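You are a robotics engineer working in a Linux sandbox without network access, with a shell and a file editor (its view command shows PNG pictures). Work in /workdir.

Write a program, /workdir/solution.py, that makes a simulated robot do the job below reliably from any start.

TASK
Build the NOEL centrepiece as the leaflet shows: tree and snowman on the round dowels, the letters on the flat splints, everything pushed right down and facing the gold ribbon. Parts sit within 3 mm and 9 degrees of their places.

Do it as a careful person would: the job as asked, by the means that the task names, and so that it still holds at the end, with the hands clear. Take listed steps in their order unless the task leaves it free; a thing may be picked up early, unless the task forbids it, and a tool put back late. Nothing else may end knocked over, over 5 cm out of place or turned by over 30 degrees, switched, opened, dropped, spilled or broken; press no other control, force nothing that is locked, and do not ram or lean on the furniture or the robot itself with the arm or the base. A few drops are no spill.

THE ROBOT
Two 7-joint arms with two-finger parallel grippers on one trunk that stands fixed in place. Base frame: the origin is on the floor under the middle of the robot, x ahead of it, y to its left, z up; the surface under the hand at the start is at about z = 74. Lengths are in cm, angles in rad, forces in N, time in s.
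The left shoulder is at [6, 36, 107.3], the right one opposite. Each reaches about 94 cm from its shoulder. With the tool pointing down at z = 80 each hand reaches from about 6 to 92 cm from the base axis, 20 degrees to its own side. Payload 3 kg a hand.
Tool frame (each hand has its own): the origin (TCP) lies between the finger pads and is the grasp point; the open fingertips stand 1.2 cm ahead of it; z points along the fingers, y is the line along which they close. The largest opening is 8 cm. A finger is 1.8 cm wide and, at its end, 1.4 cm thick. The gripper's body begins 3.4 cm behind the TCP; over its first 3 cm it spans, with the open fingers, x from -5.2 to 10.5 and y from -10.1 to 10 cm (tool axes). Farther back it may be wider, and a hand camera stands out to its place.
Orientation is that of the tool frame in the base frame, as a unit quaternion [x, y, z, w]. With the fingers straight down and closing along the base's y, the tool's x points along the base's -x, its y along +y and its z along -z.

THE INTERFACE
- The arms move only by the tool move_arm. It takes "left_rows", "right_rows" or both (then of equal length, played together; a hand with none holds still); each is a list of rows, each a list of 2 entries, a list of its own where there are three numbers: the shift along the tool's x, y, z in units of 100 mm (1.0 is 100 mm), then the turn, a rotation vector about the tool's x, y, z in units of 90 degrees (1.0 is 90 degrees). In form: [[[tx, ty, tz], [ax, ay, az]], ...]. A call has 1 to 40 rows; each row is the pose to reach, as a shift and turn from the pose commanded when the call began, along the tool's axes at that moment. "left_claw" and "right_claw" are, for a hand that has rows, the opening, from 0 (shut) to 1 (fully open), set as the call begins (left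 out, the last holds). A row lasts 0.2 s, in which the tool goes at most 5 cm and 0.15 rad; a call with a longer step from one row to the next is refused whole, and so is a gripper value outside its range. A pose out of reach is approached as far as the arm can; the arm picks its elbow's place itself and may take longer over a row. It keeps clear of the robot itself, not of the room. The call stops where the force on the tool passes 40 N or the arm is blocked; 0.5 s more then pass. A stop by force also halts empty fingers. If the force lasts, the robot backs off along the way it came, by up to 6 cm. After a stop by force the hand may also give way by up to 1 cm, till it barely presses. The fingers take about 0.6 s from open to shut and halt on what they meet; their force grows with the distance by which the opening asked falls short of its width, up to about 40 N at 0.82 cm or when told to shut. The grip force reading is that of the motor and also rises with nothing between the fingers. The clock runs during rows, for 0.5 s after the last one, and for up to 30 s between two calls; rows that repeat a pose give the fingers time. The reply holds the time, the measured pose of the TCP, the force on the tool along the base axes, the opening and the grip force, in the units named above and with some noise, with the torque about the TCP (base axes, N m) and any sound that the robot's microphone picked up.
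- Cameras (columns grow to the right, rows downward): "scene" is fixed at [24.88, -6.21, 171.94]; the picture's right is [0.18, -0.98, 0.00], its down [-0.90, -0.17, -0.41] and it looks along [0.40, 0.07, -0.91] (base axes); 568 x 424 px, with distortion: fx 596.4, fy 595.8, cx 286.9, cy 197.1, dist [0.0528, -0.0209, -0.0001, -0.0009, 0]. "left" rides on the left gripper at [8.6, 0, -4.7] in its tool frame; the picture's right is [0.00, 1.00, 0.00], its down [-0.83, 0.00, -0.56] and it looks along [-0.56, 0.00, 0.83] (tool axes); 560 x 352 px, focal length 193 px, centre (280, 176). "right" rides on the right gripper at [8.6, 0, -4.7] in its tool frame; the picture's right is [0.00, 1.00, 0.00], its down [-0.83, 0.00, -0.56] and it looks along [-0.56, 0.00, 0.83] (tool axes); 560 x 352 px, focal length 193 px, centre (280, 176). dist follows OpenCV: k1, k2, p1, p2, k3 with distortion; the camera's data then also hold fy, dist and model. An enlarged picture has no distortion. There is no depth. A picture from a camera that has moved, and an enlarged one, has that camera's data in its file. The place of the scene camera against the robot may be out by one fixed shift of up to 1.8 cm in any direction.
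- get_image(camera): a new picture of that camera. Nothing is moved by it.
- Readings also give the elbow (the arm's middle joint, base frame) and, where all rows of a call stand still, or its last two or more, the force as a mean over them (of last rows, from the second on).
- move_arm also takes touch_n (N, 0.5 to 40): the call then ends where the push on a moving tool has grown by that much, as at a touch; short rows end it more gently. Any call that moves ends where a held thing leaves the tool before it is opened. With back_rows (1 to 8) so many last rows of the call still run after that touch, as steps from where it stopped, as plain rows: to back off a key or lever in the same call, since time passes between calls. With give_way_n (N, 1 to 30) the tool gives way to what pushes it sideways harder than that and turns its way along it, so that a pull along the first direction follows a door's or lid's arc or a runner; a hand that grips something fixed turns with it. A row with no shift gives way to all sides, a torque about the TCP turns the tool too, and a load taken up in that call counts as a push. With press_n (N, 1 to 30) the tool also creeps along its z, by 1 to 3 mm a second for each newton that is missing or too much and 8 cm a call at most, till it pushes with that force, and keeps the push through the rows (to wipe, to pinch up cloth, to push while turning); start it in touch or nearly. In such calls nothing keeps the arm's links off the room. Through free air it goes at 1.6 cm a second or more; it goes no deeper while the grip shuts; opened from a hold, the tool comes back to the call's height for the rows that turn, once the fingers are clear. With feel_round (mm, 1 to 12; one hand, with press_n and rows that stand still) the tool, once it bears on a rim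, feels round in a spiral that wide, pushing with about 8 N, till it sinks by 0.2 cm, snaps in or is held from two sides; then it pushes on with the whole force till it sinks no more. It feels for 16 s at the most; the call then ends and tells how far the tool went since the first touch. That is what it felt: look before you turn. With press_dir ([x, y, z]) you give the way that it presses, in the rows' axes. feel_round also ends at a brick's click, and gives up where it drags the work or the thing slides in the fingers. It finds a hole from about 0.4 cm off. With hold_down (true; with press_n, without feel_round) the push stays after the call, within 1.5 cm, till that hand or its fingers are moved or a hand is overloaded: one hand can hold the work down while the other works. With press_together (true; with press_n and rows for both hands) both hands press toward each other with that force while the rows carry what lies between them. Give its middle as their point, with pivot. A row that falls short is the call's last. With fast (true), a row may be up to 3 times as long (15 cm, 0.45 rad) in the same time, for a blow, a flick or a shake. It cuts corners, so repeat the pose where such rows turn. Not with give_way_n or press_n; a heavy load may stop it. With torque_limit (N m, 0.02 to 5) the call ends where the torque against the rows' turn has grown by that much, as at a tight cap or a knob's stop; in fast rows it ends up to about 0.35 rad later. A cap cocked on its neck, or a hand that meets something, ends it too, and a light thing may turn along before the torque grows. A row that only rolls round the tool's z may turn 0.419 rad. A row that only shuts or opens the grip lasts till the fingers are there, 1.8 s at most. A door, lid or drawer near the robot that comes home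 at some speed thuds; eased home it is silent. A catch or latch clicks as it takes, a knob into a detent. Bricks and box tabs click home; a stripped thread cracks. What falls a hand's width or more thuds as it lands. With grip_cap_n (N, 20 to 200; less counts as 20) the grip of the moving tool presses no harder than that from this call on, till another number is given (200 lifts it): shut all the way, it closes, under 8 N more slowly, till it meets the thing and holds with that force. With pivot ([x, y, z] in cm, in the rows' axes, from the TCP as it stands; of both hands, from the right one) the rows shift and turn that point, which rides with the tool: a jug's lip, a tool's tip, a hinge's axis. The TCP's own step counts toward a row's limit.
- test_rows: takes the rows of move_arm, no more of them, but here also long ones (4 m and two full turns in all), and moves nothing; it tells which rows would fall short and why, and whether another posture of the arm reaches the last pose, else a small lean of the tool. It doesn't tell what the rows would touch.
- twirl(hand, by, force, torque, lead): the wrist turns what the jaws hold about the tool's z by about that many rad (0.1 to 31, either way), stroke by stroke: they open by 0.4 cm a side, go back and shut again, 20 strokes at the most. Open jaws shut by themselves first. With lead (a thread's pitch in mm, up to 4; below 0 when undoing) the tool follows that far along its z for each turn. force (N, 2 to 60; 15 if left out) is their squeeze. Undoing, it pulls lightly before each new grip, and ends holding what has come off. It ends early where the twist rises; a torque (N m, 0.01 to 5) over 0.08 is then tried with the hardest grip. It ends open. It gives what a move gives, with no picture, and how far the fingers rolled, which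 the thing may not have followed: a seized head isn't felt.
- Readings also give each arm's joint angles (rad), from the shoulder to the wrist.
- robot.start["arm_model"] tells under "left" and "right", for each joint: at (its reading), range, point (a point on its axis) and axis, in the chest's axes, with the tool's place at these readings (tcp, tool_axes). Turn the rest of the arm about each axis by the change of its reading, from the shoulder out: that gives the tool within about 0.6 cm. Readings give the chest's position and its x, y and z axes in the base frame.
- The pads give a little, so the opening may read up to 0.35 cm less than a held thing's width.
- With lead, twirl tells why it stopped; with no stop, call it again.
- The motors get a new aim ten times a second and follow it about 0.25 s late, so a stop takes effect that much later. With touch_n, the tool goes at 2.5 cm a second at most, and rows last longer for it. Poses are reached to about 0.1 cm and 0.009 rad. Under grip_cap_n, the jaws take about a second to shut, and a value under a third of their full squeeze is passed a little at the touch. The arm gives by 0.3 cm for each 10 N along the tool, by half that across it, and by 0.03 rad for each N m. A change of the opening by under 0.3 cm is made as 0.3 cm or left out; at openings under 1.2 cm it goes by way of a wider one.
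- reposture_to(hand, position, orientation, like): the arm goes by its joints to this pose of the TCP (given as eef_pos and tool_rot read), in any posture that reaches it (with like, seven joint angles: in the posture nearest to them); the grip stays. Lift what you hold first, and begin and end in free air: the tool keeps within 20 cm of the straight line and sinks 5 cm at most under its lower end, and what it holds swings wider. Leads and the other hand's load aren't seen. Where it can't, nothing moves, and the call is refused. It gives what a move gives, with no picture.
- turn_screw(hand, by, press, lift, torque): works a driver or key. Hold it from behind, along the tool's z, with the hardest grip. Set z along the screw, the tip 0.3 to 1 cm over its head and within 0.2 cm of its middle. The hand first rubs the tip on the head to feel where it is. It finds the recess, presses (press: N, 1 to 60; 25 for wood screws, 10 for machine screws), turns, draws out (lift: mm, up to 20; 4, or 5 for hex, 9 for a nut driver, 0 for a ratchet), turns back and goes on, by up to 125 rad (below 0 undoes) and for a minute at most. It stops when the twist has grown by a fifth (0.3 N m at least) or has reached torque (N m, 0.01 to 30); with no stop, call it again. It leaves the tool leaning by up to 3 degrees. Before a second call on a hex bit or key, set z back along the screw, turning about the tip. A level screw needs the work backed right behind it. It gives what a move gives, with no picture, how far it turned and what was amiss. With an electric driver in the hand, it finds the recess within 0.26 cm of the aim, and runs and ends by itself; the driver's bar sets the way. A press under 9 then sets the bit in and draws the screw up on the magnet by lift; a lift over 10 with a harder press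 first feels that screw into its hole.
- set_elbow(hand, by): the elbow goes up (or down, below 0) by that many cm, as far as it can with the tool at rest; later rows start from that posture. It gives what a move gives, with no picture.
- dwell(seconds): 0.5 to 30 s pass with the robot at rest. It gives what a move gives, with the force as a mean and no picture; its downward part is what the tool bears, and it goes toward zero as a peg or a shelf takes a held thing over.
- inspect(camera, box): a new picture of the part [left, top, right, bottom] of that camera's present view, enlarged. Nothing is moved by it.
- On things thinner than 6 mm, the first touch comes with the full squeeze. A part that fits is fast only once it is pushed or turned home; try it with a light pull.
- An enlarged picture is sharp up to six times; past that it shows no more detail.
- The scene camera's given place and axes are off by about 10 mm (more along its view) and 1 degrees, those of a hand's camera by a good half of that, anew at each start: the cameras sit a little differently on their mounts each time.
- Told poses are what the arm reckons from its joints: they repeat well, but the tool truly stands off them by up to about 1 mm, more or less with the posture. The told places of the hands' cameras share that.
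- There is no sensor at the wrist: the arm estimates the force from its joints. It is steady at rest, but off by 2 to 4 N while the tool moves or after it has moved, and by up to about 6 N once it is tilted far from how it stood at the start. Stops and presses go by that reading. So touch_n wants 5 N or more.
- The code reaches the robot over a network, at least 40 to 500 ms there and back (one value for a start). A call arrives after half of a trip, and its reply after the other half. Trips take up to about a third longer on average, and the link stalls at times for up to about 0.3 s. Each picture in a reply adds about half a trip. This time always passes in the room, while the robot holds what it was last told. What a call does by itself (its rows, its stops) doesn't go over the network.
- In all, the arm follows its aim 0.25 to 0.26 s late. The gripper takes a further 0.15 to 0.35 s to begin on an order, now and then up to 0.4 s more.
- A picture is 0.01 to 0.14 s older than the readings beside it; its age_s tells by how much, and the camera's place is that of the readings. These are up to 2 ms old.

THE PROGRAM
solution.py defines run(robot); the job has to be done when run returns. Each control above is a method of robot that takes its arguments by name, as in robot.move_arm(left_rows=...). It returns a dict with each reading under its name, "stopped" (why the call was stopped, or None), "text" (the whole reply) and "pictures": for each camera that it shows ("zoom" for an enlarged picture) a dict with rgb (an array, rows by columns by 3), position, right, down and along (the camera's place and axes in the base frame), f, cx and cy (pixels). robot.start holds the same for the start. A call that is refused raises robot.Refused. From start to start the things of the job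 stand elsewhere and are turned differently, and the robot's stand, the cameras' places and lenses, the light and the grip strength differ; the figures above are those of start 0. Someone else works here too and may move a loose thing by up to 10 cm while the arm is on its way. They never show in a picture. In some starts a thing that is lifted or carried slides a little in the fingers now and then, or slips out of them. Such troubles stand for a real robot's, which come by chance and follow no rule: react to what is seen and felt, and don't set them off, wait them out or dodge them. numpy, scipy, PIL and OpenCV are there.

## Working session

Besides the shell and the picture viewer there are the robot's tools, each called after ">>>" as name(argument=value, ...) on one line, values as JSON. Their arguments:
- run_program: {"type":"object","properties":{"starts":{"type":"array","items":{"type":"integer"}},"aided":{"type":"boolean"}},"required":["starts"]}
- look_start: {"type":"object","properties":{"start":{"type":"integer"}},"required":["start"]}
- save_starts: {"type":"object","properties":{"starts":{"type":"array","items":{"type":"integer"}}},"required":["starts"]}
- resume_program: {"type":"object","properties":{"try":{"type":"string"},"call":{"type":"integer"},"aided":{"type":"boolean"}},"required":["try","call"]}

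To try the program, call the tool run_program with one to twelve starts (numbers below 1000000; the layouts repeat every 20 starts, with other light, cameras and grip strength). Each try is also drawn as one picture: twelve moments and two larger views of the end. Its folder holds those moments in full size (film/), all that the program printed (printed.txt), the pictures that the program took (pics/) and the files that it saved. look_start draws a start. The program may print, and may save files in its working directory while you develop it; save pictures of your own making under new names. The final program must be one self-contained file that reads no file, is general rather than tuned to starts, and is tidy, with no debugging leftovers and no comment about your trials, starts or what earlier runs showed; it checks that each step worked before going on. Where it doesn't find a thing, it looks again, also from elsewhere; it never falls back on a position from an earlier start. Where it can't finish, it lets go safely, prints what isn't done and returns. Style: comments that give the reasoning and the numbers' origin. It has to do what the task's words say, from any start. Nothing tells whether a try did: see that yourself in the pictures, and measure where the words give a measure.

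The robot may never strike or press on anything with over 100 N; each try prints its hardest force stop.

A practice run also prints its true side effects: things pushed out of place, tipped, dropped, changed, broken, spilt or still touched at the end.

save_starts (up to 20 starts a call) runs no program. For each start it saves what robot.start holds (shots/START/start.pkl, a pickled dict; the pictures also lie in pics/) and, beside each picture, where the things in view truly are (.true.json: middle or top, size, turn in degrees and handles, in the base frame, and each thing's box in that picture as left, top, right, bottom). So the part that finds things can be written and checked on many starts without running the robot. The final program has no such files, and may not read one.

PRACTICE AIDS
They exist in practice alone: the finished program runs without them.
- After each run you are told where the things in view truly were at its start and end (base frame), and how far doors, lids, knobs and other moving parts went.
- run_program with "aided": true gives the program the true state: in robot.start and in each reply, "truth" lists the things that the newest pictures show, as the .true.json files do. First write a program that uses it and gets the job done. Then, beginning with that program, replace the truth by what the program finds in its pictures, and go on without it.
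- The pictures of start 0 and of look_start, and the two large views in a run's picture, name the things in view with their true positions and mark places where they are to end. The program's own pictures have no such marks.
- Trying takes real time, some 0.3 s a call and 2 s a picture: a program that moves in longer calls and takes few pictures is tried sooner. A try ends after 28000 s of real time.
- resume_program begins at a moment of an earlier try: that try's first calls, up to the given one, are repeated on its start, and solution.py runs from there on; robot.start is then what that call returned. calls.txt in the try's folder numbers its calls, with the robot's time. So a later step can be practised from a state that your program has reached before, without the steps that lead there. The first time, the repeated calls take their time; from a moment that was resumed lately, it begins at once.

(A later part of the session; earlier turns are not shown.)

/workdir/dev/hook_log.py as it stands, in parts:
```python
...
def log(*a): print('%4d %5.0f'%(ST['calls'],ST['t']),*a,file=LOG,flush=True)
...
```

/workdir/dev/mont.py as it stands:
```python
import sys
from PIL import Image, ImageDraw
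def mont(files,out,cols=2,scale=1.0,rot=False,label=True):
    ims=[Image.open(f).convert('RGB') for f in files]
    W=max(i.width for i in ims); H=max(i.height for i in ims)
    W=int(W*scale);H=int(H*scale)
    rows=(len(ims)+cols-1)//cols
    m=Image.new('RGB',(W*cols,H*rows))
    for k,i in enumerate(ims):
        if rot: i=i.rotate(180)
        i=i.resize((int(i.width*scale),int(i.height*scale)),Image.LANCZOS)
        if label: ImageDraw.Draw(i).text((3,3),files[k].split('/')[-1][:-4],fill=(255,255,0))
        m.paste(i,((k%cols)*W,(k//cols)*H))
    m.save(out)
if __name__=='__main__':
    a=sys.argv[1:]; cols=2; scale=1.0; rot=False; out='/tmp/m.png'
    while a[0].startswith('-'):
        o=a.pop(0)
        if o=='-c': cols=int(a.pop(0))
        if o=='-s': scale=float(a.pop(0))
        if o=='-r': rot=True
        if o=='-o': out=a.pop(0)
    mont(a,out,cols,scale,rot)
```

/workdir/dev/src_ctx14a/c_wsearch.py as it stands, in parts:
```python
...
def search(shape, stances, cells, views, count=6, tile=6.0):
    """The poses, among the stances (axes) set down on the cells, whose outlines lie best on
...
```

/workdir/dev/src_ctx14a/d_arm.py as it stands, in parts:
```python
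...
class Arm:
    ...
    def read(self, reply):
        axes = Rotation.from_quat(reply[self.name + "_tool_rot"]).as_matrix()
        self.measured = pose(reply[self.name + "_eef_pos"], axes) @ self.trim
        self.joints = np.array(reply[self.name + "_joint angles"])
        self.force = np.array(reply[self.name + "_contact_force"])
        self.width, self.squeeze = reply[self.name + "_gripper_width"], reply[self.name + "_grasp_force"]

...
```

```bash
cd /workdir; awk '/BUILD 10/{f=1} /BUILD 11/{f=0} f' runs/057_start99/log.txt | cut -c1-230 | head -130
```

```text
 742  1058 == BUILD 10 the O's splint
 745  1064 PICK the O's splint right cost 1.20 w 0.3 open 1.7 at [0. 0. 3.] from [34.3 24.  76.3] yaw 91 to [37.3  2.6 75.6] yaw 90 lean [12. -0.] rise 0.35 q [-0.12 -0.64 -0.29  2.26 -0.17  1.5  -0.34]
 749  1072    refit the O's splint True [99] sc 0.82 seen 5 d [0.06 0.21 0.01] r [-0.2  0.5 -0.5] n1
 752  1077    refit the O's splint True [100] sc 0.83 seen 4 d [0.   0.33 0.06] r [-0.2 -0.3  1.7] n1
 756  1083    close 0.00 True 0.23 34.7
 757  1083    hand w 0.23 N 34.7 rel [-0.03  0.   -0.09] [0. 0. 0.] [101] sc 0.99 seen 1 n 1 z 77.99 F [ 2.2 -2.6 -1. ]
 760  1088    hand w 0.23 N 34.9 rel [-0.05 -0.02  0.31] [-0.  -2.3 -0.2] [102] sc 0.92 seen 5 n 3 z 82.55 F [-1.9 -3.  -1.1]
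 769  1096    sight [0.01 0.03 0.  ] 
 772  1098    hand w 0.23 N 35.3 rel [-0.06 -0.01  0.27] [-0.3 -1.9 -1.5] [103] sc 0.97 seen 5 n 1 z 87.79 F [ 0.4 -3.3  0.8]
 774  1102    hand w 0.23 N 35.0 rel [-0.06 -0.02  0.3 ] [-0.2 -2.7 -0.7] [104] sc 0.98 seen 5 n 1 z 82.42 F [-1.3 -2.6  1.5]
 778  1108    hand w 0.23 N 35.3 rel [-0.05 -0.02  0.31] [-0.  -2.3 -0.2] [105] sc 0.95 seen 3 n 1 z 80.76 F [-0.1 -1.3  2.3]
 778  1108    sink 0.55 True foot [0.03 0.03 0.04]
 779  1111    STOP row 7 (right hand): the force on the tool changed by as much as was asked [] [37.26, 2.56, 80.24] [-1.0, -3.5, 4.8]
 780  1113    STOP row 8 (right hand): the force on the tool changed by as much as was asked [] [37.28, 2.53, 80.2] [-1.3, -2.5, 5.7]
 781  1113    hand w 0.23 N 34.8 rel [-0.05 -0.02  0.31] [-0.  -2.3 -0.2] [106] sc 0.97 seen 2 n 1 z 80.23 F [-1.3 -2.5  5.7]
 781  1113    sink 1.0 False foot [ 0.09 -0.04  1.04]
 783  1116    hand w 0.23 N 34.9 rel [-0.06 -0.01  0.3 ] [-0.2 -2.7 -0.8] [107] sc 0.98 seen 5 n 1 z 85.06 F [-0.1 -3.  -1.7]
 792  1123    sight [0.02 0.04 0.  ] 
 795  1126    hand w 0.23 N 35.0 rel [-0.07 -0.01  0.28] [-0.3 -2.  -1.7] [108] sc 0.98 seen 5 n 1 z 87.73 F [ 0.  -2.   0.2]
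 797  1129    hand w 0.23 N 34.5 rel [-0.06 -0.02  0.28] [-0.2 -2.3 -0.6] [109] sc 0.97 seen 5 n 1 z 82.45 F [-0.9 -2.3  0.4]
 801  1135    hand w 0.23 N 35.0 rel [-0.05 -0.02  0.31] [-0.  -2.3 -0.2] [110] sc 0.94 seen 3 n 1 z 80.73 F [ 0.2 -1.5  1.8]
 801  1135    sink 0.55 True foot [-0.05 -0.01  0.02]
 802  1138    STOP row 6 (right hand): the force on the tool changed by as much as was asked [] [37.11, 2.44, 80.28] [-1.7, -1.5, 5.4]
 803  1140    STOP row 6 (right hand): the force on the tool changed by as much as was asked [] [37.12, 2.41, 80.25] [-0.4, -1.4, 5.3]
 804  1140    hand w 0.23 N 34.6 rel [-0.05 -0.02  0.31] [-0.  -2.3 -0.2] [111] sc 0.95 seen 2 n 1 z 80.31 F [-0.4 -1.4  5.3]
 804  1140    sink 1.0 False foot [-0.04 -0.05  1.09]
 806  1142    hand w 0.23 N 34.5 rel [-0.07 -0.02  0.29] [-0.2 -2.5 -0.6] [112] sc 0.96 seen 5 n 1 z 85.07 F [-0.2 -2.1  0.7]
 815  1149    sight [0.04 0.04 0.  ] 
 818  1152    hand w 0.23 N 34.8 rel [-0.07 -0.01  0.28] [-0.3 -2.2 -1.6] [113] sc 0.97 seen 5 n 1 z 87.77 F [ 0.3 -2.3 -0.1]
 820  1155    hand w 0.23 N 35.1 rel [-0.07 -0.02  0.29] [-0.1 -2.4 -0.2] [114] sc 0.98 seen 5 n 1 z 82.38 F [0.3 0.4 1.6]
 824  1161    hand w 0.23 N 34.8 rel [-0.05 -0.02  0.31] [-0.  -2.3 -0.2] [115] sc 0.95 seen 3 n 1 z 80.69 F [ 1.  -2.1  1.5]
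 824  1161    sink 0.55 True foot [ 0.03 -0.05 -0.02]
 825  1164    STOP row 5 (right hand): the force on the tool changed by as much as was asked [] [37.27, 2.58, 80.28] [-1.1, -3.1, 3.6]
 826  1166    STOP row 8 (right hand): the force on the tool changed by as much as was asked [] [37.28, 2.59, 80.2] [0.2, -2.3, 6.8]
 827  1166    hand w 0.23 N 35.5 rel [-0.05 -0.02  0.31] [-0.  -2.3 -0.2] [116] sc 0.95 seen 2 n 1 z 80.24 F [ 0.2 -2.3  6.8]
 827  1166    sink 1.0 False foot [-0.   -0.04  1.03]
 829  1169    hand w 0.23 N 35.2 rel [-0.07 -0.02  0.27] [-0.2 -1.9 -0.5] [117] sc 0.97 seen 5 n 1 z 84.99 F [-1.  -2.9 -0.8]
 838  1176    sight [0.04 0.05 0.  ] 
 841  1178    hand w 0.23 N 35.2 rel [-0.07 -0.01  0.28] [-0.3 -2.3 -1.8] [118] sc 0.96 seen 5 n 1 z 87.82 F [-1.4 -0.8 -0.5]
 843  1182    hand w 0.23 N 35.2 rel [-0.07 -0.02  0.29] [-0.1 -2.5 -0.4] [119] sc 0.97 seen 5 n 1 z 82.44 F [-0.3 -1.5  0.6]
 847  1188    hand w 0.23 N 34.9 rel [-0.05 -0.02  0.31] [-0.  -2.3 -0.2] [120] sc 0.95 seen 3 n 1 z 80.68 F [-2.2 -0.1  2.1]
 847  1188    sink 0.55 True foot [-0.02 -0.05 -0.04]
 848  1190    STOP row 5 (right hand): the force on the tool changed by as much as was asked [] [37.33, 2.47, 80.3] [-1.0, -3.4, 5.6]
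 849  1193    STOP row 8 (right hand): the force on the tool changed by as much as was asked [] [37.33, 2.5, 80.2] [-1.7, -4.7, 5.9]
 850  1193    hand w 0.23 N 35.3 rel [-0.05 -0.02  0.31] [-0.  -2.3 -0.2] [121] sc 0.96 seen 2 n 1 z 80.24 F [-1.7 -4.7  5.9]
 850  1193    sink 1.0 False foot [0.05 0.04 1.04]
 852  1196    hand w 0.23 N 35.1 rel [-0.07 -0.02  0.28] [-0.1 -2.  -0.3] [122] sc 0.97 seen 5 n 1 z 85.06 F [-2.  -0.9 -1.7]
 861  1203    sight [0.05 0.06 0.  ] 
 864  1206    hand w 0.23 N 35.1 rel [-0.07 -0.01  0.27] [-0.3 -2.  -1.6] [123] sc 0.96 seen 5 n 1 z 87.74 F [-0.4 -2.9  1.8]
 866  1210    hand w 0.23 N 34.9 rel [-0.07 -0.02  0.29] [-0.1 -2.7 -0.7] [124] sc 0.96 seen 5 n 1 z 82.40 F [ 0.9 -1.7 -0.1]
 870  1215    hand w 0.23 N 35.0 rel [-0.05 -0.02  0.31] [-0.  -2.3 -0.2] [125] sc 0.91 seen 3 n 1 z 80.71 F [-0.9 -0.2  2. ]
 870  1215    sink 0.55 True foot [-0.01 -0.03 -0.01]
 871  1218    STOP row 6 (right hand): the force on the tool changed by as much as was asked [] [37.18, 2.64, 80.22] [-1.3, -2.1, 3.8]
 872  1220    STOP row 8 (right hand): the force on the tool changed by as much as was asked [] [37.23, 2.67, 80.15] [-0.9, -2.3, 5.8]
 873  1220    hand w 0.23 N 34.9 rel [-0.05 -0.02  0.31] [-0.  -2.3 -0.2] [126] sc 0.96 seen 2 n 1 z 80.21 F [-0.9 -2.3  5.8]
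 873  1220    sink 1.0 False foot [ 0.08 -0.01  1.  ]
 875  1223    hand w 0.23 N 34.8 rel [-0.06 -0.02  0.31] [-0.1 -3.2 -0.6] [127] sc 0.95 seen 5 n 1 z 85.03 F [ 0.6 -1.4 -0.8]
 884  1230    sight [0.06 0.07 0.  ] 
 887  1233    hand w 0.23 N 35.0 rel [-0.07 -0.01  0.27] [-0.3 -2.2 -1.6] [128] sc 0.96 seen 5 n 1 z 87.72 F [ 1.3 -3.1  0.9]
 889  1236    hand w 0.23 N 35.0 rel [-0.07 -0.02  0.28] [-0.1 -2.4 -0.2] [129] sc 0.95 seen 5 n 1 z 82.43 F [-1.9 -2.9 -1. ]
 893  1242    hand w 0.23 N 34.6 rel [-0.05 -0.02  0.31] [-0.  -2.3 -0.2] [130] sc 0.95 seen 3 n 1 z 80.74 F [-1.2 -2.6  0.2]
 893  1242    sink 0.55 True foot [ 0.02 -0.09  0.02]
 894  1245    STOP row 4 (right hand): the force on the tool changed by as much as was asked [] [37.27, 2.51, 80.39] [-1.9, -3.8, 2.7]
 895  1247    STOP row 9 (right hand): the force on the tool changed by as much as was asked [] [37.27, 2.5, 80.21] [-0.5, -3.4, 6.5]
 896  1247    hand w 0.23 N 34.8 rel [-0.05 -0.02  0.31] [-0.  -2.3 -0.2] [131] sc 0.94 seen 2 n 1 z 80.21 F [-0.5 -3.4  6.5]
 896  1247    sink 1.0 False foot [ 0.01 -0.08  0.99]
 898  1250    hand w 0.23 N 35.0 rel [-0.07 -0.02  0.3 ] [-0.1 -2.9 -0.7] [132] sc 0.95 seen 5 n 1 z 85.15 F [-0.1 -2.9 -1.5]
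 907  1257    sight [0.08 0.07 0.  ] 
 910  1260    hand w 0.23 N 34.9 rel [-0.06 -0.01  0.31] [-0.3 -3.1 -1.8] [133] sc 0.96 seen 5 n 1 z 87.78 F [-1.3 -1.   0. ]
 912  1263    hand w 0.23 N 35.0 rel [-0.06 -0.02  0.31] [-0.1 -3.2 -0.7] [134] sc 0.97 seen 5 n 1 z 82.47 F [-0.6 -2.3 -1. ]
 916  1269    hand w 0.23 N 34.9 rel [-0.05 -0.02  0.31] [-0.  -2.3 -0.2] [135] sc 0.95 seen 3 n 1 z 80.80 F [ 1.2 -3.4 -1.3]
 916  1269    sink 0.55 True foot [ 0.01 -0.07  0.08]
 917  1271    STOP row 5 (right hand): the force on the tool changed by as much as was asked [] [37.32, 2.34, 80.38] [-0.2, -3.3, 3.6]
 918  1274    STOP row 9 (right hand): the force on the tool changed by as much as was asked [] [37.26, 2.37, 80.18] [-2.0, -3.2, 5.7]
 919  1274    hand w 0.23 N 34.9 rel [-0.05 -0.02  0.31] [-0.  -2.3 -0.2] [136] sc 0.90 seen 2 n 1 z 80.23 F [-2.  -3.2  5.7]
 919  1274    sink 1.0 False foot [ 0.02 -0.08  1.05]
 921  1276    hand w 0.23 N 34.8 rel [-0.07 -0.01  0.29] [-0.2 -2.6 -1. ] [137] sc 0.95 seen 5 n 1 z 85.10 F [-1.4 -2.1 -1.5]
 930  1284    sight [0.07 0.06 0.  ] 
 933  1286    hand w 0.23 N 35.3 rel [-0.07 -0.01  0.28] [-0.3 -2.5 -1.7] [138] sc 0.95 seen 5 n 1 z 87.79 F [ 0.8 -1.7  0.3]
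 935  1290    hand w 0.23 N 35.3 rel [-0.07 -0.02  0.29] [-0.1 -2.9 -0.4] [139] sc 0.98 seen 5 n 1 z 82.37 F [ 0.7 -2.2 -1.3]
 939  1296    hand w 0.23 N 35.7 rel [-0.05 -0.02  0.31] [-0.  -2.3 -0.2] [140] sc 0.92 seen 3 n 1 z 80.71 F [-0.1 -3.4  1.7]
 939  1296    sink 0.55 True foot [-0.02 -0.05 -0.01]
 940  1299    STOP row 6 (right hand): the force on the tool changed by as much as was asked [] [37.27, 2.74, 80.21] [-1.2, -2.7, 5.1]
 941  1301    STOP row 7 (right hand): the force on the tool changed by as much as was asked [] [37.29, 2.75, 80.18] [-2.0, -3.6, 6.8]
 942  1301    hand w 0.23 N 34.5 rel [-0.05 -0.02  0.31] [-0.  -2.3 -0.2] [141] sc 0.94 seen 2 n 1 z 80.23 F [-2.  -3.6  6.8]
 942  1301    sink 1.0 False foot [ 0.01 -0.05  1.02]
 944  1304    hand w 0.23 N 35.1 rel [-0.06 -0.02  0.31] [-0.2 -3.1 -0.9] [142] sc 0.98 seen 5 n 1 z 85.06 F [-0.5 -3.1 -1. ]
 944  1304   MISHAP insert it won't go on
 944  1304   MISHAP step it won't go on
 947  1308 PUT AWAY
 953  1314    hand w 0.23 N 35.4 rel [-0.06  0.01  0.31] [-0.6 -3.1 -3.7] [143] sc 0.87 seen 5 n 3 z 81.19 F [-1.5 -4.2 -0.8]
 954  1316    STOP row 4 (right hand): the force on the tool changed by as much as was asked [] [34.32, 24.13, 79.28] [0.6, -0.7, -0.7]
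 954  1316   MISHAP set_down stopped in row 4 (right hand): the force on the tool changed by as much as was asked; the commanded pose now lies on the row's line, as far along as the tool got
 954  1316   MISHAP put_away stopped in row 4 (right hand): the force on the tool changed by as much as was asked; the commanded pose now lies on the row's line, as far along as the tool got
 957  1323 PUT AWAY
 963  1330    hand w 0.23 N 35.4 rel [-0.06 -0.01  0.29] [-0.4 -2.4 -2.1] [144] sc 0.91 seen 5 n 1 z 81.17 F [-0.8 -4.  -0.8]
 964  1333    STOP row 4 (right hand): the force on the tool changed by as much as was asked [] [34.24, 24.15, 79.28] [0.4, -1.6, 1.3]
 964  1333   MISHAP set_down stopped in row 4 (right hand): the force on the tool changed by as much as was asked; the commanded pose now lies on the row's line, as far along as the tool got
 964  1333   MISHAP put_away stopped in row 4 (right hand): the force on the tool changed by as much as was asked; the commanded pose now lies on the row's line, as far along as the tool got
 993  1369 find: missing [] found [("the O's splint", [34.3, 24.1, 76.4], 1)] cpu 0
1029  1421 find: missing [] found [("the O's splint", [34.3, 24.1, 76.5], 1)] cpu 0
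1029  1421   study the O's splint (array([34.3, 24.1, 76.5]), 'up', array([-0.  ,  0.02,  1.  ]), 'yaw -1') 
1030  1421 PICK the O's splint left cost 1.43 w 0.3 open 1.7 at [0. 0. 3.] from [34.3 24.1 76.5] yaw -91 to [37.3  2.6 75.6] yaw -90 lean [12. -0.] rise 0.35 q [ 0.68 -0.28 -0.29  2.8  -0.09  0.97  1.88]
1034  1432    refit the O's splint True [147] sc 0.67 seen 6 d [-0.03  0.01  0.  ] r [-0.  -0.2 -7.7] n1
1037  1437    refit the O's splint True [148] sc 0.58 seen 6 d [-0.01 -0.19  0.01] r [0.3 0.7 1.7] n1
1041  1444    close 0.00 True 0.25 34.8
1042  1444    hand w 0.25 N 34.8 rel [ 0.  0. -0.] [0. 0. 0.] [149] sc 0.62 seen 1 n 1 z 78.19 F [-0.5  2.7  0.8]
1045  1448    hand w 0.25 N 34.8 rel [ 0.  0. -0.] [0. 0. 0.] [150] sc 0.15 seen 3 n 1 z 81.17 F [-1.   2.9  0.4]
1054  1456    sight [0.03 0.07 0.  ] 
1057  1459    hand w 0.25 N 34.6 rel [ 0.  0. -0.] [0. 0. 0.] [151] sc 0.09 seen 3 n 1 z 86.85 F [-2.7  2.1  1.6]
1059  1462    hand w 0.25 N 34.3 rel [ 0.  0. -0.] [0. 0. 0.] [152] sc 0.09 seen 3 n 1 z 82.11 F [-0.3  3.2  2. ]
1063  1468    hand w 0.25 N 34.4 rel [ 0.  0. -0.] [0. 0. 0.] [153] sc 0.12 seen 1 n 1 z 80.35 F [-2.9  1.8  1.2]
1063  1468    sink 0.55 True foot [-0.02 -0.08 -0.07]
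1066  1472    hand w 0.25 N 35.0 rel [ 0.  0. -0.] [0. 0. 0.] [154] sc 0.49 seen 1 n 1 z 79.32 F [-1.2  1.4  3.3]
1066  1472    sink 1.0 True foot [-0.03 -0.03  0.1 ]
1066  1472    let go w 0.25 35.0 F [-1.2  1.4  3.3] foot [-0.03 -0.03  0.46]
1081  1492   examine the O's splint  [155] sc 0.09 seen 20
1081  1492   MISHAP examine it is not on its seat
1081  1492   MISHAP step it is not on its seat
1109  1524 find: missing [] found [("the O's splint", [37.3, 2.0, 79.2], 0)] cpu 3
1123  1554   study the O's splint (array([37.3,  2. , 79.3]), 'up', array([0., 0., 1.]), 'yaw 179') [157] sc 0.94 seen 35 d [-0.02  0.02  0.12] r [-0.1  0.   1.1] n1
1126  1565    untwist left [-0.12 -0.64 -0.29  2.26 -0.17  1.5  -0.34]
1127  1565 PICK the O's splint right cost 1.02 w 0.3 open 1.7 at [0. 0. 3.] from [37.3  2.  79.3] yaw 89 to [37.3  2.6 75.6] yaw 90 lean [12. -0.] rise 0.35 q [-0.2  -0.62 -0.23  2.27 -0.13  1.49 -0.37]
1131  1572    refit the O's splint True [158] sc 0.88 seen 8 d [0.09 0.   0.  ] r [-0.5 -0.2 -0.2] n1
1134  1578    refit the O's splint True [159] sc 0.94 seen 8 d [-0.04 -0.01  0.02] r [-0.3 -0.1 -0.4] n1
1137  1583    close 0.00 True 0.22 35.1
1138  1583    hand w 0.22 N 35.1 rel [-0.01  0.   -0.01] [-0.1  0.7  1.1] [160] sc 0.92 seen 4 n 1 z 80.98 F [-2.1 -2.1  1. ]
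1141  1587    hand w 0.22 N 34.5 rel [-0.02  0.01 -0.02] [0.  0.7 0.4] [161] sc 0.96 seen 4 n 1 z 83.95 F [-1.1 -4.  -0.1]
1150  1594    sight [0.09 0.05 0.  ] 
1153  1597    hand w 0.22 N 34.5 rel [-0.02  0.01 -0.01] [0.2 0.9 1.1] [162] sc 0.96 seen 4 n 1 z 88.20 F [-1.7 -2.6 -1.1]
```

```bash
cd /workdir/runs/057_start99; ls ov | sed -n '99,104p;147,156p'; cd /workdir/dev; python3 mont.py -c 5 -s 0.7 ../runs/057_start99/ov/{099,100,101,102,105,147,148,149,150,151}_*.jpg; grep -h "refit.*splint True" ../runs/05[2-7]*/log.txt | sed 's/.*\] sc/sc/' | awk '{print}' | python3 -c "
import sys,re,numpy as np
D=[]
for l in sys.stdin:
    m=re.search(r'sc (\S+) seen (\S+) d \[(.*?)\]',l); D.append([float(m[1]),float(m[2]),*map(float,m[3].split())])
D=np.array(D); print(len(D)); print(np.percentile(np.abs(D),[5,50,90,95,99,100],axis=0).round(2)); print(D[np.abs(D[:,2:4]).max(1)>0.15])"
```

```text
050_peg_tree_dowel.jpg
050_peg_tree_dowel.pkl
051_hand_smallest_tier.jpg
051_hand_smallest_tier.pkl
052_hand_smallest_tier.jpg
052_hand_smallest_tier.pkl
074_study_head.jpg
074_study_head.pkl
075_refit_head.jpg
075_refit_head.pkl
076_refit_head.jpg
076_refit_head.pkl
077_hand_head.jpg
077_hand_head.pkl
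078_hand_head.jpg
078_hand_head.pkl
202
[[ 0.76  2.    0.    0.    0.  ]
 [ 0.92  5.    0.03  0.04  0.01]
 [ 0.97  6.    0.11  0.19  0.04]
 [ 0.98  6.    0.14  0.25  0.06]
 [ 1.    8.99  0.2   0.3   0.1 ]
 [ 1.   10.    0.3   0.35  0.11]]
[[ 0.89  3.    0.02 -0.17  0.  ]
 [ 0.9   6.    0.01 -0.16  0.01]
 [ 0.81  5.   -0.07  0.25 -0.02]
 [ 0.82  5.   -0.07  0.28 -0.02]
 [ 0.95  5.    0.17  0.02  0.03]
 [ 0.82  4.    0.02  0.19  0.06]
 [ 0.96  4.    0.01  0.26  0.05]
 [ 0.91  3.   -0.    0.24  0.04]
 [ 0.9   6.    0.   -0.25  0.02]
 [ 0.87  6.    0.04 -0.23  0.02]
 [ 0.79  6.    0.04 -0.24  0.02]
 [ 0.96  6.    0.16 -0.07 -0.02]
 [ 0.89  6.    0.06 -0.22  0.02]
 [ 0.89  6.    0.04 -0.19  0.01]
 [ 0.94  5.    0.11 -0.17  0.01]
 [ 0.84  5.    0.12 -0.18  0.01]
 [ 0.85  5.    0.02  0.24 -0.02]
 [ 0.81  5.    0.06  0.28 -0.02]
 [ 0.84  5.    0.02  0.27 -0.02]
 [ 0.85  5.    0.04  0.26 -0.02]
 [ 0.88  2.    0.16 -0.12  0.  ]
 [ 0.91  2.    0.17 -0.07  0.  ]
 [ 0.89  6.    0.02 -0.26  0.02]
 [ 0.87  6.    0.01 -0.24  0.02]
 [ 0.97  5.    0.24  0.03  0.03]
 [ 0.92  6.    0.02 -0.3   0.02]
 [ 0.89  6.    0.03 -0.27  0.02]
 [ 0.91  6.    0.3   0.08  0.05]
 [ 0.92  5.    0.17 -0.09  0.04]
 [ 0.82  5.    0.06  0.21  0.01]
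 [ 0.83  4.    0.    0.33  0.06]
 [ 0.58  6.   -0.01 -0.19  0.01]
 [ 0.9   6.    0.02  0.25  0.02]
 [ 0.92  5.    0.07  0.17  0.01]
 [ 0.8   4.   -0.03  0.35  0.06]
 [ 0.92  6.   -0.2  -0.01  0.03]]
```

View /tmp/m.png

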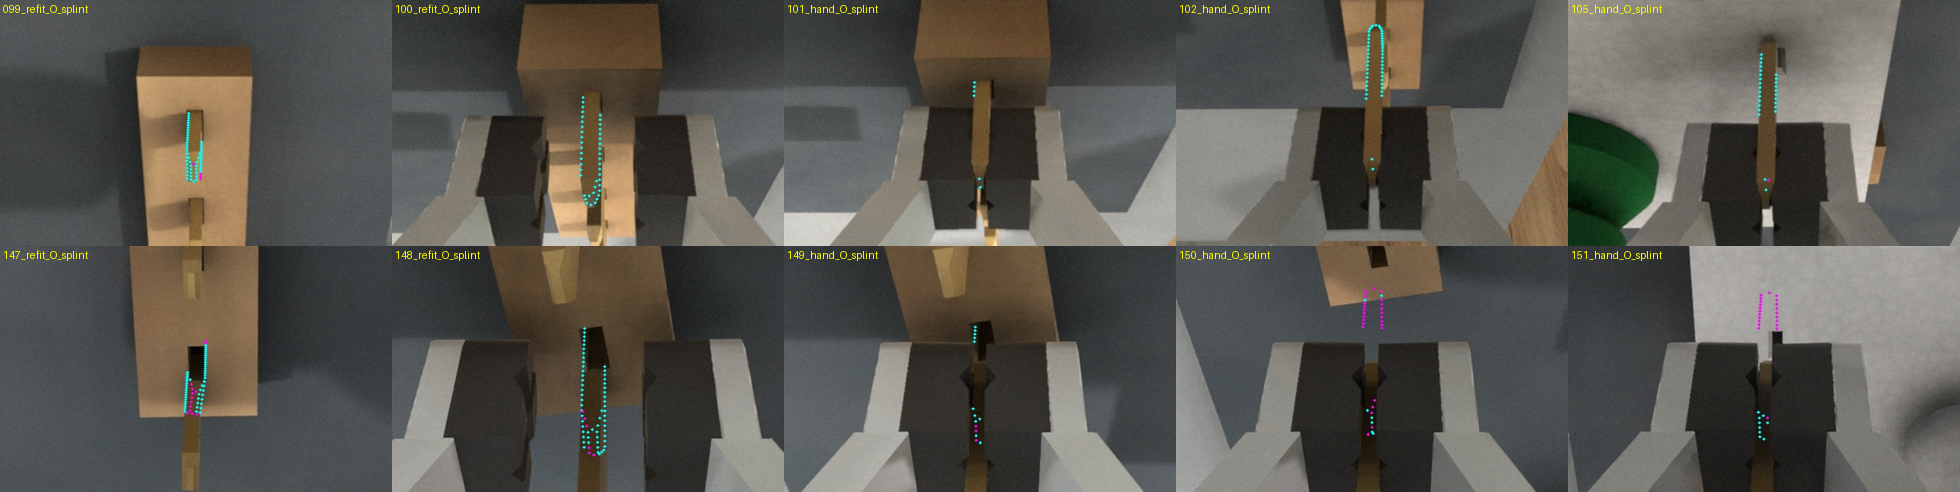

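View /workdir/runs/057_start102/film.png

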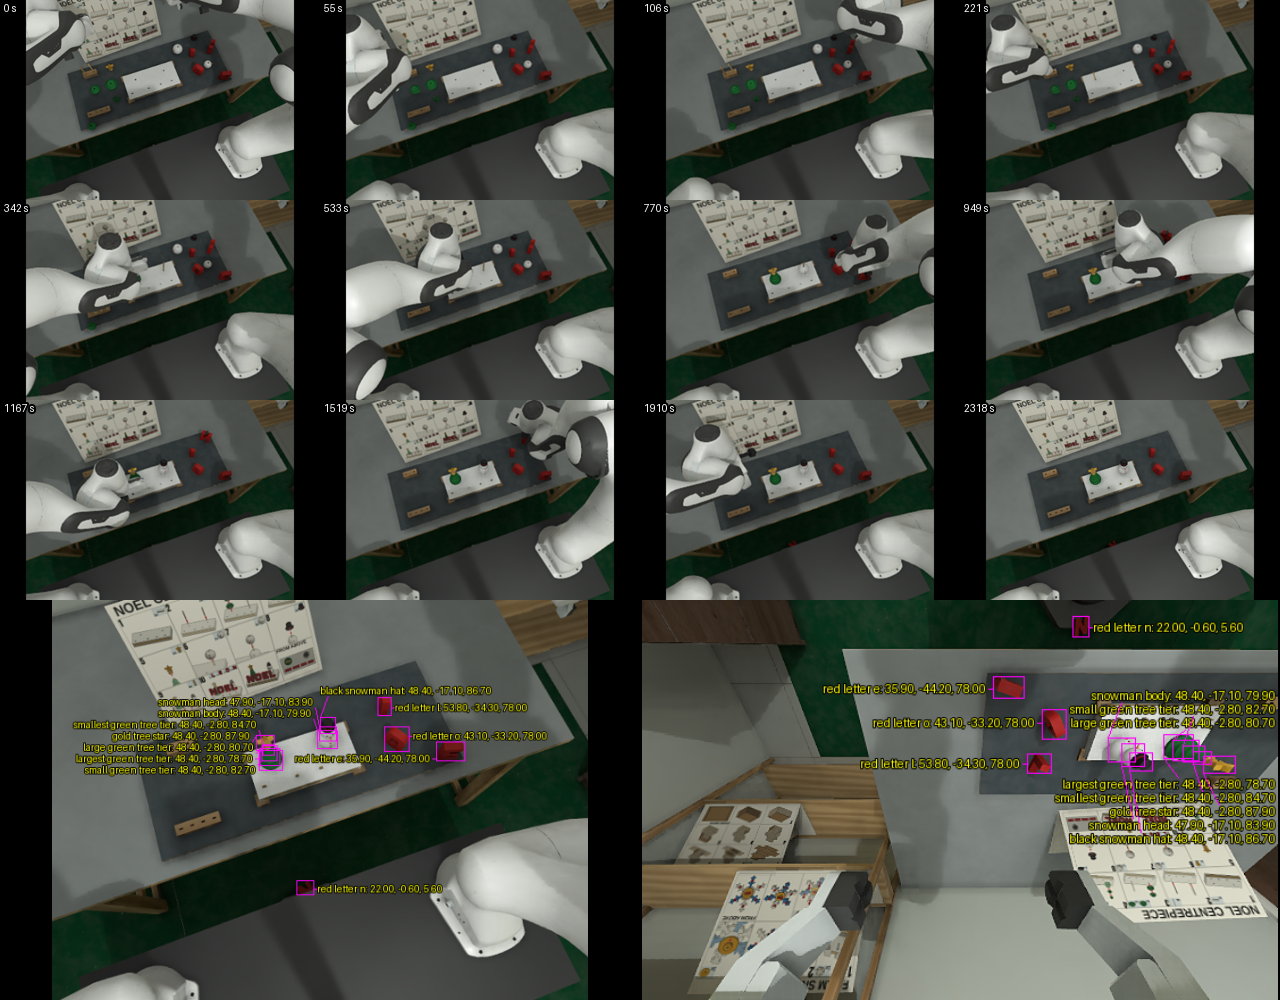

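```bash
cd /workdir; cat > dev/stat_splint.py <<'E'
import sys,re,glob,numpy as np
for f in sorted(glob.glob('/workdir/runs/*/log.txt')):
    n=int(f.split('/')[-2][:3])
    if n<int(sys.argv[1]): continue
    L=open(f).read().split('\n')
    for i,l in enumerate(L):
        if 'PICK' in l and 'splint' in l:
            j=i+1
            while j<len(L) and 'PICK' not in L[j] and 'BUILD' not in L[j]: j+=1
            B=L[i:j]; d=[np.array(re.search(r' d \[(.*?)\]',x)[1].split(),float) for x in B if 'refit' in x and 'splint True' in x]
            rel=[re.search(r'rel \[(.*?)\]',x)[1].split() for x in B if 'rel [' in x]
            sc=[re.search(r'sc (\S+)',x)[1] for x in B if 'refit' in x and 'splint True' in x]
            s=''.join(x.split()[4][0] for x in B if ' sink ' in x)
            print(f.split('/')[-2],l.split()[4],l.split()[6][0],'w',re.search(r' w (\S+)',l)[1],'yaw',re.search(r'yaw (\S+)',l)[1],'lean',re.search(r'lean \[(.*?)\]',l)[1].split(),'d',[x[:2].tolist() for x in d],sc,'rel',[(r[0],r[2]) for r in rel[1:2]+rel[-1:]],s)
E
python3 dev/stat_splint.py 52 | grep "w 0.3" | tr -d "'" | cut -c1-190
```

```text
052_start81 Os r w 0.3 yaw 90 lean [12., -0.] d [[-0.01, -0.09], [-0.03, 0.05]] [0.95, 0.95] rel [(0.04, 0.04), (0., 0.04)] TT
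052_start81 Ns r w 0.3 yaw -90 lean [-24., 0.] d [[0.02, -0.17], [0.0, 0.03]] [0.89, 0.75] rel [(0.03, 0.01), (0.03, 0.01)] TT
052_start81 Es r w 0.3 yaw -90 lean [-24., 0.] d [[-0.0, -0.15], [0.01, -0.16]] [0.94, 0.90] rel [(-0.07, 0.01), (-0.07, 0.01)] TT
052_start82 Os l w 0.3 yaw -90 lean [12., -0.] d [[-0.01, -0.06], [0.04, -0.03]] [0.94, 0.98] rel [(-0.03, 0.07), (-0.03, 0.07)] TT
052_start82 Ns l w 0.3 yaw -90 lean [-24., 0.] d [[-0.01, -0.01], [0.04, -0.0]] [0.96, 0.94] rel [(0.01, -0.01), (-0.03, -0.01)] TT
052_start82 Es l w 0.3 yaw -89 lean [-24., 0.] d [[-0.01, -0.02], [0.03, 0.04]] [0.96, 0.91] rel [(0.03, 0.06), (-0.01, 0.06)] TT
052_start83 Os l w 0.3 yaw -90 lean [12., -0.] d [[-0.09, -0.13], [-0.02, -0.02]] [0.90, 0.94] rel [(0., -0.), (0., -0.)] TT
052_start83 Ns l w 0.3 yaw -90 lean [-24., 0.] d [[-0.07, 0.25], [-0.09, -0.01]] [0.81, 0.89] rel [(-0.02, 0.08), (-0.02, 0.08)] TT
052_start83 Es l w 0.3 yaw -90 lean [-24., 0.] d [[-0.07, 0.28], [-0.08, -0.01]] [0.82, 0.88] rel [(-0.02, 0.03), (-0.02, 0.03)] TT
052_start84 Os r w 0.3 yaw 90 lean [12., -0.] d [[0.12, 0.06], [-0.08, 0.1]] [0.95, 0.95] rel [(0.05, 0.05), (0.01, 0.05)] TT
052_start84 Ns l w 0.3 yaw -90 lean [-24., 0.] d [[0.03, 0.02], [-0.0, -0.02]] [0.84, 0.74] rel [(-0.03, 0.02), (-0.03, 0.02)] TT
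052_start84 Es l w 0.3 yaw -90 lean [-24., 0.] d [[-0.0, 0.04], [0.12, 0.01]] [0.83, 0.79] rel [(-0.05, -0.), (-0.04, 0.)] TT
052_start85 Os r w 0.3 yaw 90 lean [12., 0.] d [[-0.03, 0.05], [0.02, 0.19]] [0.84, 0.82] rel [(0.03, 0.), (-0., -0.)] TT
052_start85 Ns l w 0.3 yaw 90 lean [-24., -0.] d [[-0.1, 0.07], [0.02, -0.01]] [0.93, 0.94] rel [(-0.04, 0.06), (-0.04, 0.06)] TT
052_start85 Es r w 0.3 yaw 90 lean [12., -1.] d [[0.01, 0.15], [0.04, 0.12]] [0.92, 0.70] rel [(0.1, -0.01), (0.05, -0.04)] 
052_start85 Es l w 0.3 yaw -90 lean [-24., -0.] d [[-0.01, 0.0], [-0.01, 0.1]] [0.98, 0.98] rel [(0.03, 0.01), (0.02, -0.01)] TT
052_start86 Os r w 0.3 yaw 91 lean [12., 0.] d [[0.05, 0.01], [0.01, 0.26]] [0.92, 0.96] rel [(0.03, -0.01), (-0.03, -0.)] TT
052_start86 Ns l w 0.3 yaw -90 lean [-24., -0.] d [[0.1, -0.12], [0.05, 0.01]] [0.91, 0.77] rel [(0.04, -0.06), (0.03, -0.05)] TT
052_start86 Es l w 0.3 yaw -89 lean [-24., -0.] d [[0.08, -0.13], [0.0, -0.13]] [0.92, 0.88] rel [(0.05, 0.04), (0.03, 0.06)] TT
052_start87 Os r w 0.3 yaw 90 lean [12., 0.] d [[-0.05, 0.09], [-0.0, 0.24]] [0.96, 0.91] rel [(0.11, 0.12), (0.06, 0.08)] TT
052_start87 Ns l w 0.3 yaw 90 lean [-24., -0.] d [[-0.01, 0.08], [-0.04, 0.0]] [0.88, 0.88] rel [(0.04, 0.01), (0.03, 0.02)] TT
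052_start87 Es r w 0.3 yaw 90 lean [-24., -0.] d [[-0.13, 0.0], [-0.07, 0.08]] [0.61, 0.96] rel [(-0.09, 0.08), (-0.09, 0.08)] TT
052_start88 Os l w 0.3 yaw -90 lean [12., 0.] d [[0.02, -0.04], [-0.05, -0.03]] [0.96, 0.97] rel [(-0.04, 0.01), (-0.04, 0.01)] TT
052_start88 Ns l w 0.3 yaw -90 lean [-24., -0.] d [[0.04, -0.09], [-0.02, -0.02]] [0.96, 0.91] rel [(0.01, -0.06), (0.01, -0.06)] TT
052_start88 Es l w 0.3 yaw -90 lean [-24., -0.] d [[0.03, -0.06], [-0.08, -0.08]] [0.96, 0.79] rel [(0.01, -0.06), (0.01, -0.06)] TT
054_start89 Os l w 0.3 yaw -90 lean [12., -0.] d [[0.06, -0.07], [-0.02, -0.04]] [0.95, 0.97] rel [(-0.08, 0.09), (-0.08, 0.09)] TT
054_start89 Ns l w 0.3 yaw -90 lean [-24., 0.] d [[0.07, -0.03], [-0.02, -0.0]] [0.96, 0.89] rel [(0.05, 0.06), (0.01, 0.07)] TT
054_start89 Es l w 0.3 yaw -89 lean [-24., 0.] d [[0.06, -0.05], [0.01, -0.05]] [0.93, 0.90] rel [(0.01, 0.03), (-0.05, 0.02)] TT
054_start90 Os l w 0.3 yaw -90 lean [12., 0.] d [[-0.04, -0.13], [0.02, -0.04]] [0.95, 0.93] rel [(-0.05, 0.06), (-0.05, 0.06)] TT
054_start90 Ns l w 0.3 yaw -90 lean [-24., -0.] d [[0.0, -0.25], [-0.04, -0.03]] [0.90, 0.83] rel [(-0.01, -0.03), (-0.01, -0.03)] TT
054_start90 Es l w 0.3 yaw -90 lean [-24., -0.] d [[0.04, -0.23]] [0.87] rel [] 
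054_start90 Es l w 0.3 yaw 90 lean [-24., -0.] d [[-0.1, -0.01], [0.07, -0.04]] [0.91, 0.77] rel [(0.03, -0.03), (0.03, -0.03)] TT
054_start91 Os l w 0.3 yaw -90 lean [12., 0.] d [[0.02, 0.0], [0.02, 0.06]] [0.87, 0.94] rel [(-0.03, 0.01), (-0.03, 0.01)] TT
054_start91 Ns l w 0.3 yaw -90 lean [-24., -0.] d [[0.04, -0.24], [-0.0, 0.01]] [0.79, 0.84] rel [(0.18, 0.03), (0.05, -0.05)] TT
054_start91 Es l w 0.3 yaw -90 lean [-24., -0.] d [[0.03, 0.1], [-0.01, -0.02]] [0.93, 0.78] rel [(0.05, 0.12), (-0.06, 0.04)] TT
054_start92 Os l w 0.3 yaw -90 lean [12., -0.] d [[0.03, -0.14], [-0.03, -0.04]] [0.94, 0.91] rel [(-0.03, 0.02), (-0.03, 0.02)] TT
054_start92 Ns l w 0.3 yaw -90 lean [-24., 0.] d [[0.06, -0.22], [0.02, -0.01]] [0.89, 0.81] rel [(-0.01, 0.01), (-0.01, 0.01)] TT
054_start92 Es l w 0.3 yaw -90 lean [-24., 0.] d [[0.04, -0.19], [0.01, -0.03]] [0.89, 0.77] rel [(-0.04, -0.02), (-0.04, -0.02)] TT
054_start93 Os l w 0.3 yaw -89 lean [12., 0.] d [[0.09, -0.05], [0.02, -0.04]] [0.96, 0.95] rel [(-0.02, 0.07), (-0.02, 0.07)] TT
054_start93 Ns l w 0.3 yaw -90 lean [-24., -0.] d [[0.11, -0.17], [-0.01, -0.05]] [0.94, 0.89] rel [(0.01, -0.07), (-0.01, -0.04)] TT
054_start93 Es l w 0.3 yaw -89 lean [-24., -0.] d [[0.12, -0.18], [-0.0, -0.07]] [0.84, 0.87] rel [(0.05, -0.02), (0.03, -0.02)] TT
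054_start94 Os l w 0.3 yaw -90 lean [12., 0.] d [[0.11, -0.02], [0.0, -0.0]] [0.92, 0.92] rel [(-0.04, 0.03), (-0.04, 0.03)] TT
054_start94 Ns l w 0.3 yaw -90 lean [-24., -0.] d [[0.11, 0.02], [0.03, -0.01]] [0.93, 0.90] rel [(0.01, -0.02), (-0.03, -0.03)] TT
054_start94 Es l w 0.3 yaw -90 lean [-24., -0.] d [[0.09, -0.01], [0.04, 0.0]] [0.94, 0.86] rel [(0.04, 0.03), (-0., 0.03)] TT
054_start95 Os l w 0.3 yaw -90 lean [12., 0.] d [[0.01, -0.06], [-0.02, -0.02]] [0.96, 0.94] rel [(-0.05, 0.08), (-0.05, 0.08)] TT
054_start95 Ns l w 0.3 yaw -90 lean [-24., -0.] d [[0.04, -0.07], [-0.03, -0.0]] [0.86, 0.97] rel [(0., 0.), (0., 0.)] TT
054_start95 Es l w 0.3 yaw -90 lean [-24., -0.] d [[0.06, -0.1], [-0.04, -0.01]] [0.88, 0.97] rel [(0.02, -0.03), (0.02, -0.03)] TT
054_start96 Os l w 0.3 yaw -90 lean [12., 0.] d [[0.02, -0.1], [0.0, -0.02]] [0.97, 0.94] rel [(-0.07, 0.03), (-0.07, 0.03)] TT
054_start96 Ns l w 0.3 yaw -90 lean [-24., -0.] d [[0.02, 0.24], [-0.05, -0.01]] [0.85, 0.84] rel [(-0., 0.), (-0., 0.)] TT
054_start96 Es l w 0.3 yaw -90 lean [-24., -0.] d [[0.06, 0.28], [-0.04, -0.03]] [0.81, 0.76] rel [(-0.08, -0.01), (-0.08, -0.01)] TT
057_start100 Os l w 0.3 yaw -90 lean [12., -0.] d [[-0.02, -0.1], [0.03, -0.04]] [0.93, 0.94] rel [(0.04, 0.05), (0.04, 0.05)] TT
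057_start100 Ns l w 0.3 yaw -90 lean [-24., 0.] d [[0.02, 0.27], [-0.03, -0.04]] [0.84, 0.89] rel [(-0.13, -0.02), (-0.01, 0.03)] TT
057_start100 Es l w 0.3 yaw -90 lean [-24., 0.] d [[0.04, 0.26], [-0.06, -0.03]] [0.85, 0.81] rel [(-0.04, -0.01), (0.09, 0.04)] TT
057_start101 Os r w 0.3 yaw 90 lean [12., -0.] d [[0.09, 0.02], [-0.0, 0.08]] [0.73, 0.87] rel [(0.04, -0.04), (0.03, -0.02)] TT
057_start101 Ns r w 0.3 yaw -89 lean [-24., 0.] d [[0.16, -0.12], [0.14, -0.15]] [0.88, 0.98] rel [(-0.01, -0.01), (-0.01, -0.01)] TT
057_start101 Es r w 0.3 yaw -90 lean [-24., 0.] d [[0.17, -0.07], [0.14, -0.15]] [0.91, 0.94] rel [(0.03, 0.02), (0.03, 0.02)] TT
057_start102 Os l w 0.3 yaw -90 lean [12., -0.] d [[0.03, -0.15], [-0.0, -0.06]] [0.95, 0.88] rel [(-0.04, -0.09), (-0.04, -0.09)] TT
057_start102 Ns l w 0.3 yaw -90 lean [-24., 0.] d [[0.02, -0.26], [-0.04, 0.04]] [0.89, 0.77] rel [(0.05, 0.03), (0.05, 0.03)] TT
057_start102 Es l w 0.3 yaw -90 lean [-24., 0.] d [[0.01, -0.24], [-0.03, -0.02]] [0.87, 0.76] rel [(0.07, 0.02), (0.07, 0.02)] TT
057_start103 Os l w 0.3 yaw -89 lean [12., 0.] d [[0.07, 0.06], [-0.01, 0.03]] [0.95, 0.92] rel [(-0.03, 0.02), (-0.03, 0.02)] TT
057_start103 Ns l w 0.3 yaw -90 lean [-24., -0.] d [[0.08, -0.01], [-0.0, 0.01]] [0.93, 0.68] rel [(0.05, -0.01), (0.02, -0.01)] TT
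057_start103 Es l w 0.3 yaw -90 lean [-24., -0.] d [[0.07, -0.06], [0.05, 0.04]] [0.93, 0.75] rel [(-0.07, 0.01), (-0.07, 0.01)] TT
057_start104 Os l w 0.3 yaw -90 lean [12., 0.] d [[0.05, -0.14], [0.0, -0.09]] [0.80, 0.96] rel [(-0.07, -0.01), (-0.07, -0.01)] TT
057_start104 Ns l w 0.3 yaw -90 lean [-24., -0.] d [[0.02, -0.3], [-0.0, -0.11]] [0.92, 0.84] rel [(0.01, -0.04), (-0.03, -0.03)] TFTFTFTFTT
057_start104 Es l w 0.3 yaw -90 lean [-24., -0.] d [[0.03, -0.27], [-0.02, -0.12]] [0.89, 0.87] rel [(0.03, 0.01), (-0.04, 0.01)] TT
057_start97 Os l w 0.3 yaw -90 lean [12., -0.] d [[-0.02, -0.03], [-0.01, -0.03]] [0.86, 0.93] rel [(-0.03, 0.01), (-0.03, 0.01)] TT
057_start97 Ns l w 0.3 yaw -90 lean [-24., 0.] d [[-0.0, -0.02], [-0.01, 0.01]] [0.83, 0.88] rel [(-0.03, -0.03), (-0.03, -0.03)] TT
057_start97 Es l w 0.3 yaw -90 lean [-24., 0.] d [[0.03, -0.01], [-0.05, 0.02]] [0.94, 0.92] rel [(0.08, 0.08), (0.05, 0.08)] TT
057_start98 Os l w 0.3 yaw -90 lean [12., -0.] d [[-0.04, -0.13], [0.02, -0.05]] [0.94, 0.90] rel [(-0.02, 0.01), (-0.02, 0.01)] TT
057_start98 Ns l w 0.3 yaw -90 lean [-24., 0.] d [[-0.01, -0.12], [-0.01, 0.01]] [0.93, 0.94] rel [(-0.03, -0.03), (-0.03, -0.03)] TT
057_start98 Es l w 0.3 yaw -91 lean [-24., 0.] d [[0.02, -0.13], [-0.03, 0.0]] [0.93, 0.88] rel [(-0.01, 0.03), (-0.07, 0.01)] TT
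057_start99 Os r w 0.3 yaw 91 lean [12., -0.] d [[0.06, 0.21], [0.0, 0.33]] [0.82, 0.83] rel [(-0.05, 0.31), (-0.06, 0.29)] TFTFTFTFTFTFTFTF
057_start99 Os l w 0.3 yaw -91 lean [12., -0.] d [[-0.03, 0.01], [-0.01, -0.19]] [0.67, 0.58] rel [(0., -0.), (0., -0.)] TT
057_start99 Os r w 0.3 yaw 89 lean [12., -0.] d [[0.09, 0.0], [-0.04, -0.01]] [0.88, 0.94] rel [(-0.02, -0.02), (-0.01, 0.01)] TT
057_start99 Ns l w 0.3 yaw 90 lean [-24., 0.] d [[0.02, 0.25], [-0.02, 0.13]] [0.90, 0.77] rel [(-0.12, -0.02), (-0.12, -0.02)] TT
057_start99 Es r w 0.3 yaw 90 lean [12., -0.] d [[0.07, 0.17], [-0.03, 0.35], [0.01, 0.14]] [0.92, 0.80, 0.62] rel [(0.06, -0.05), (0.06, -0.05)] 
```

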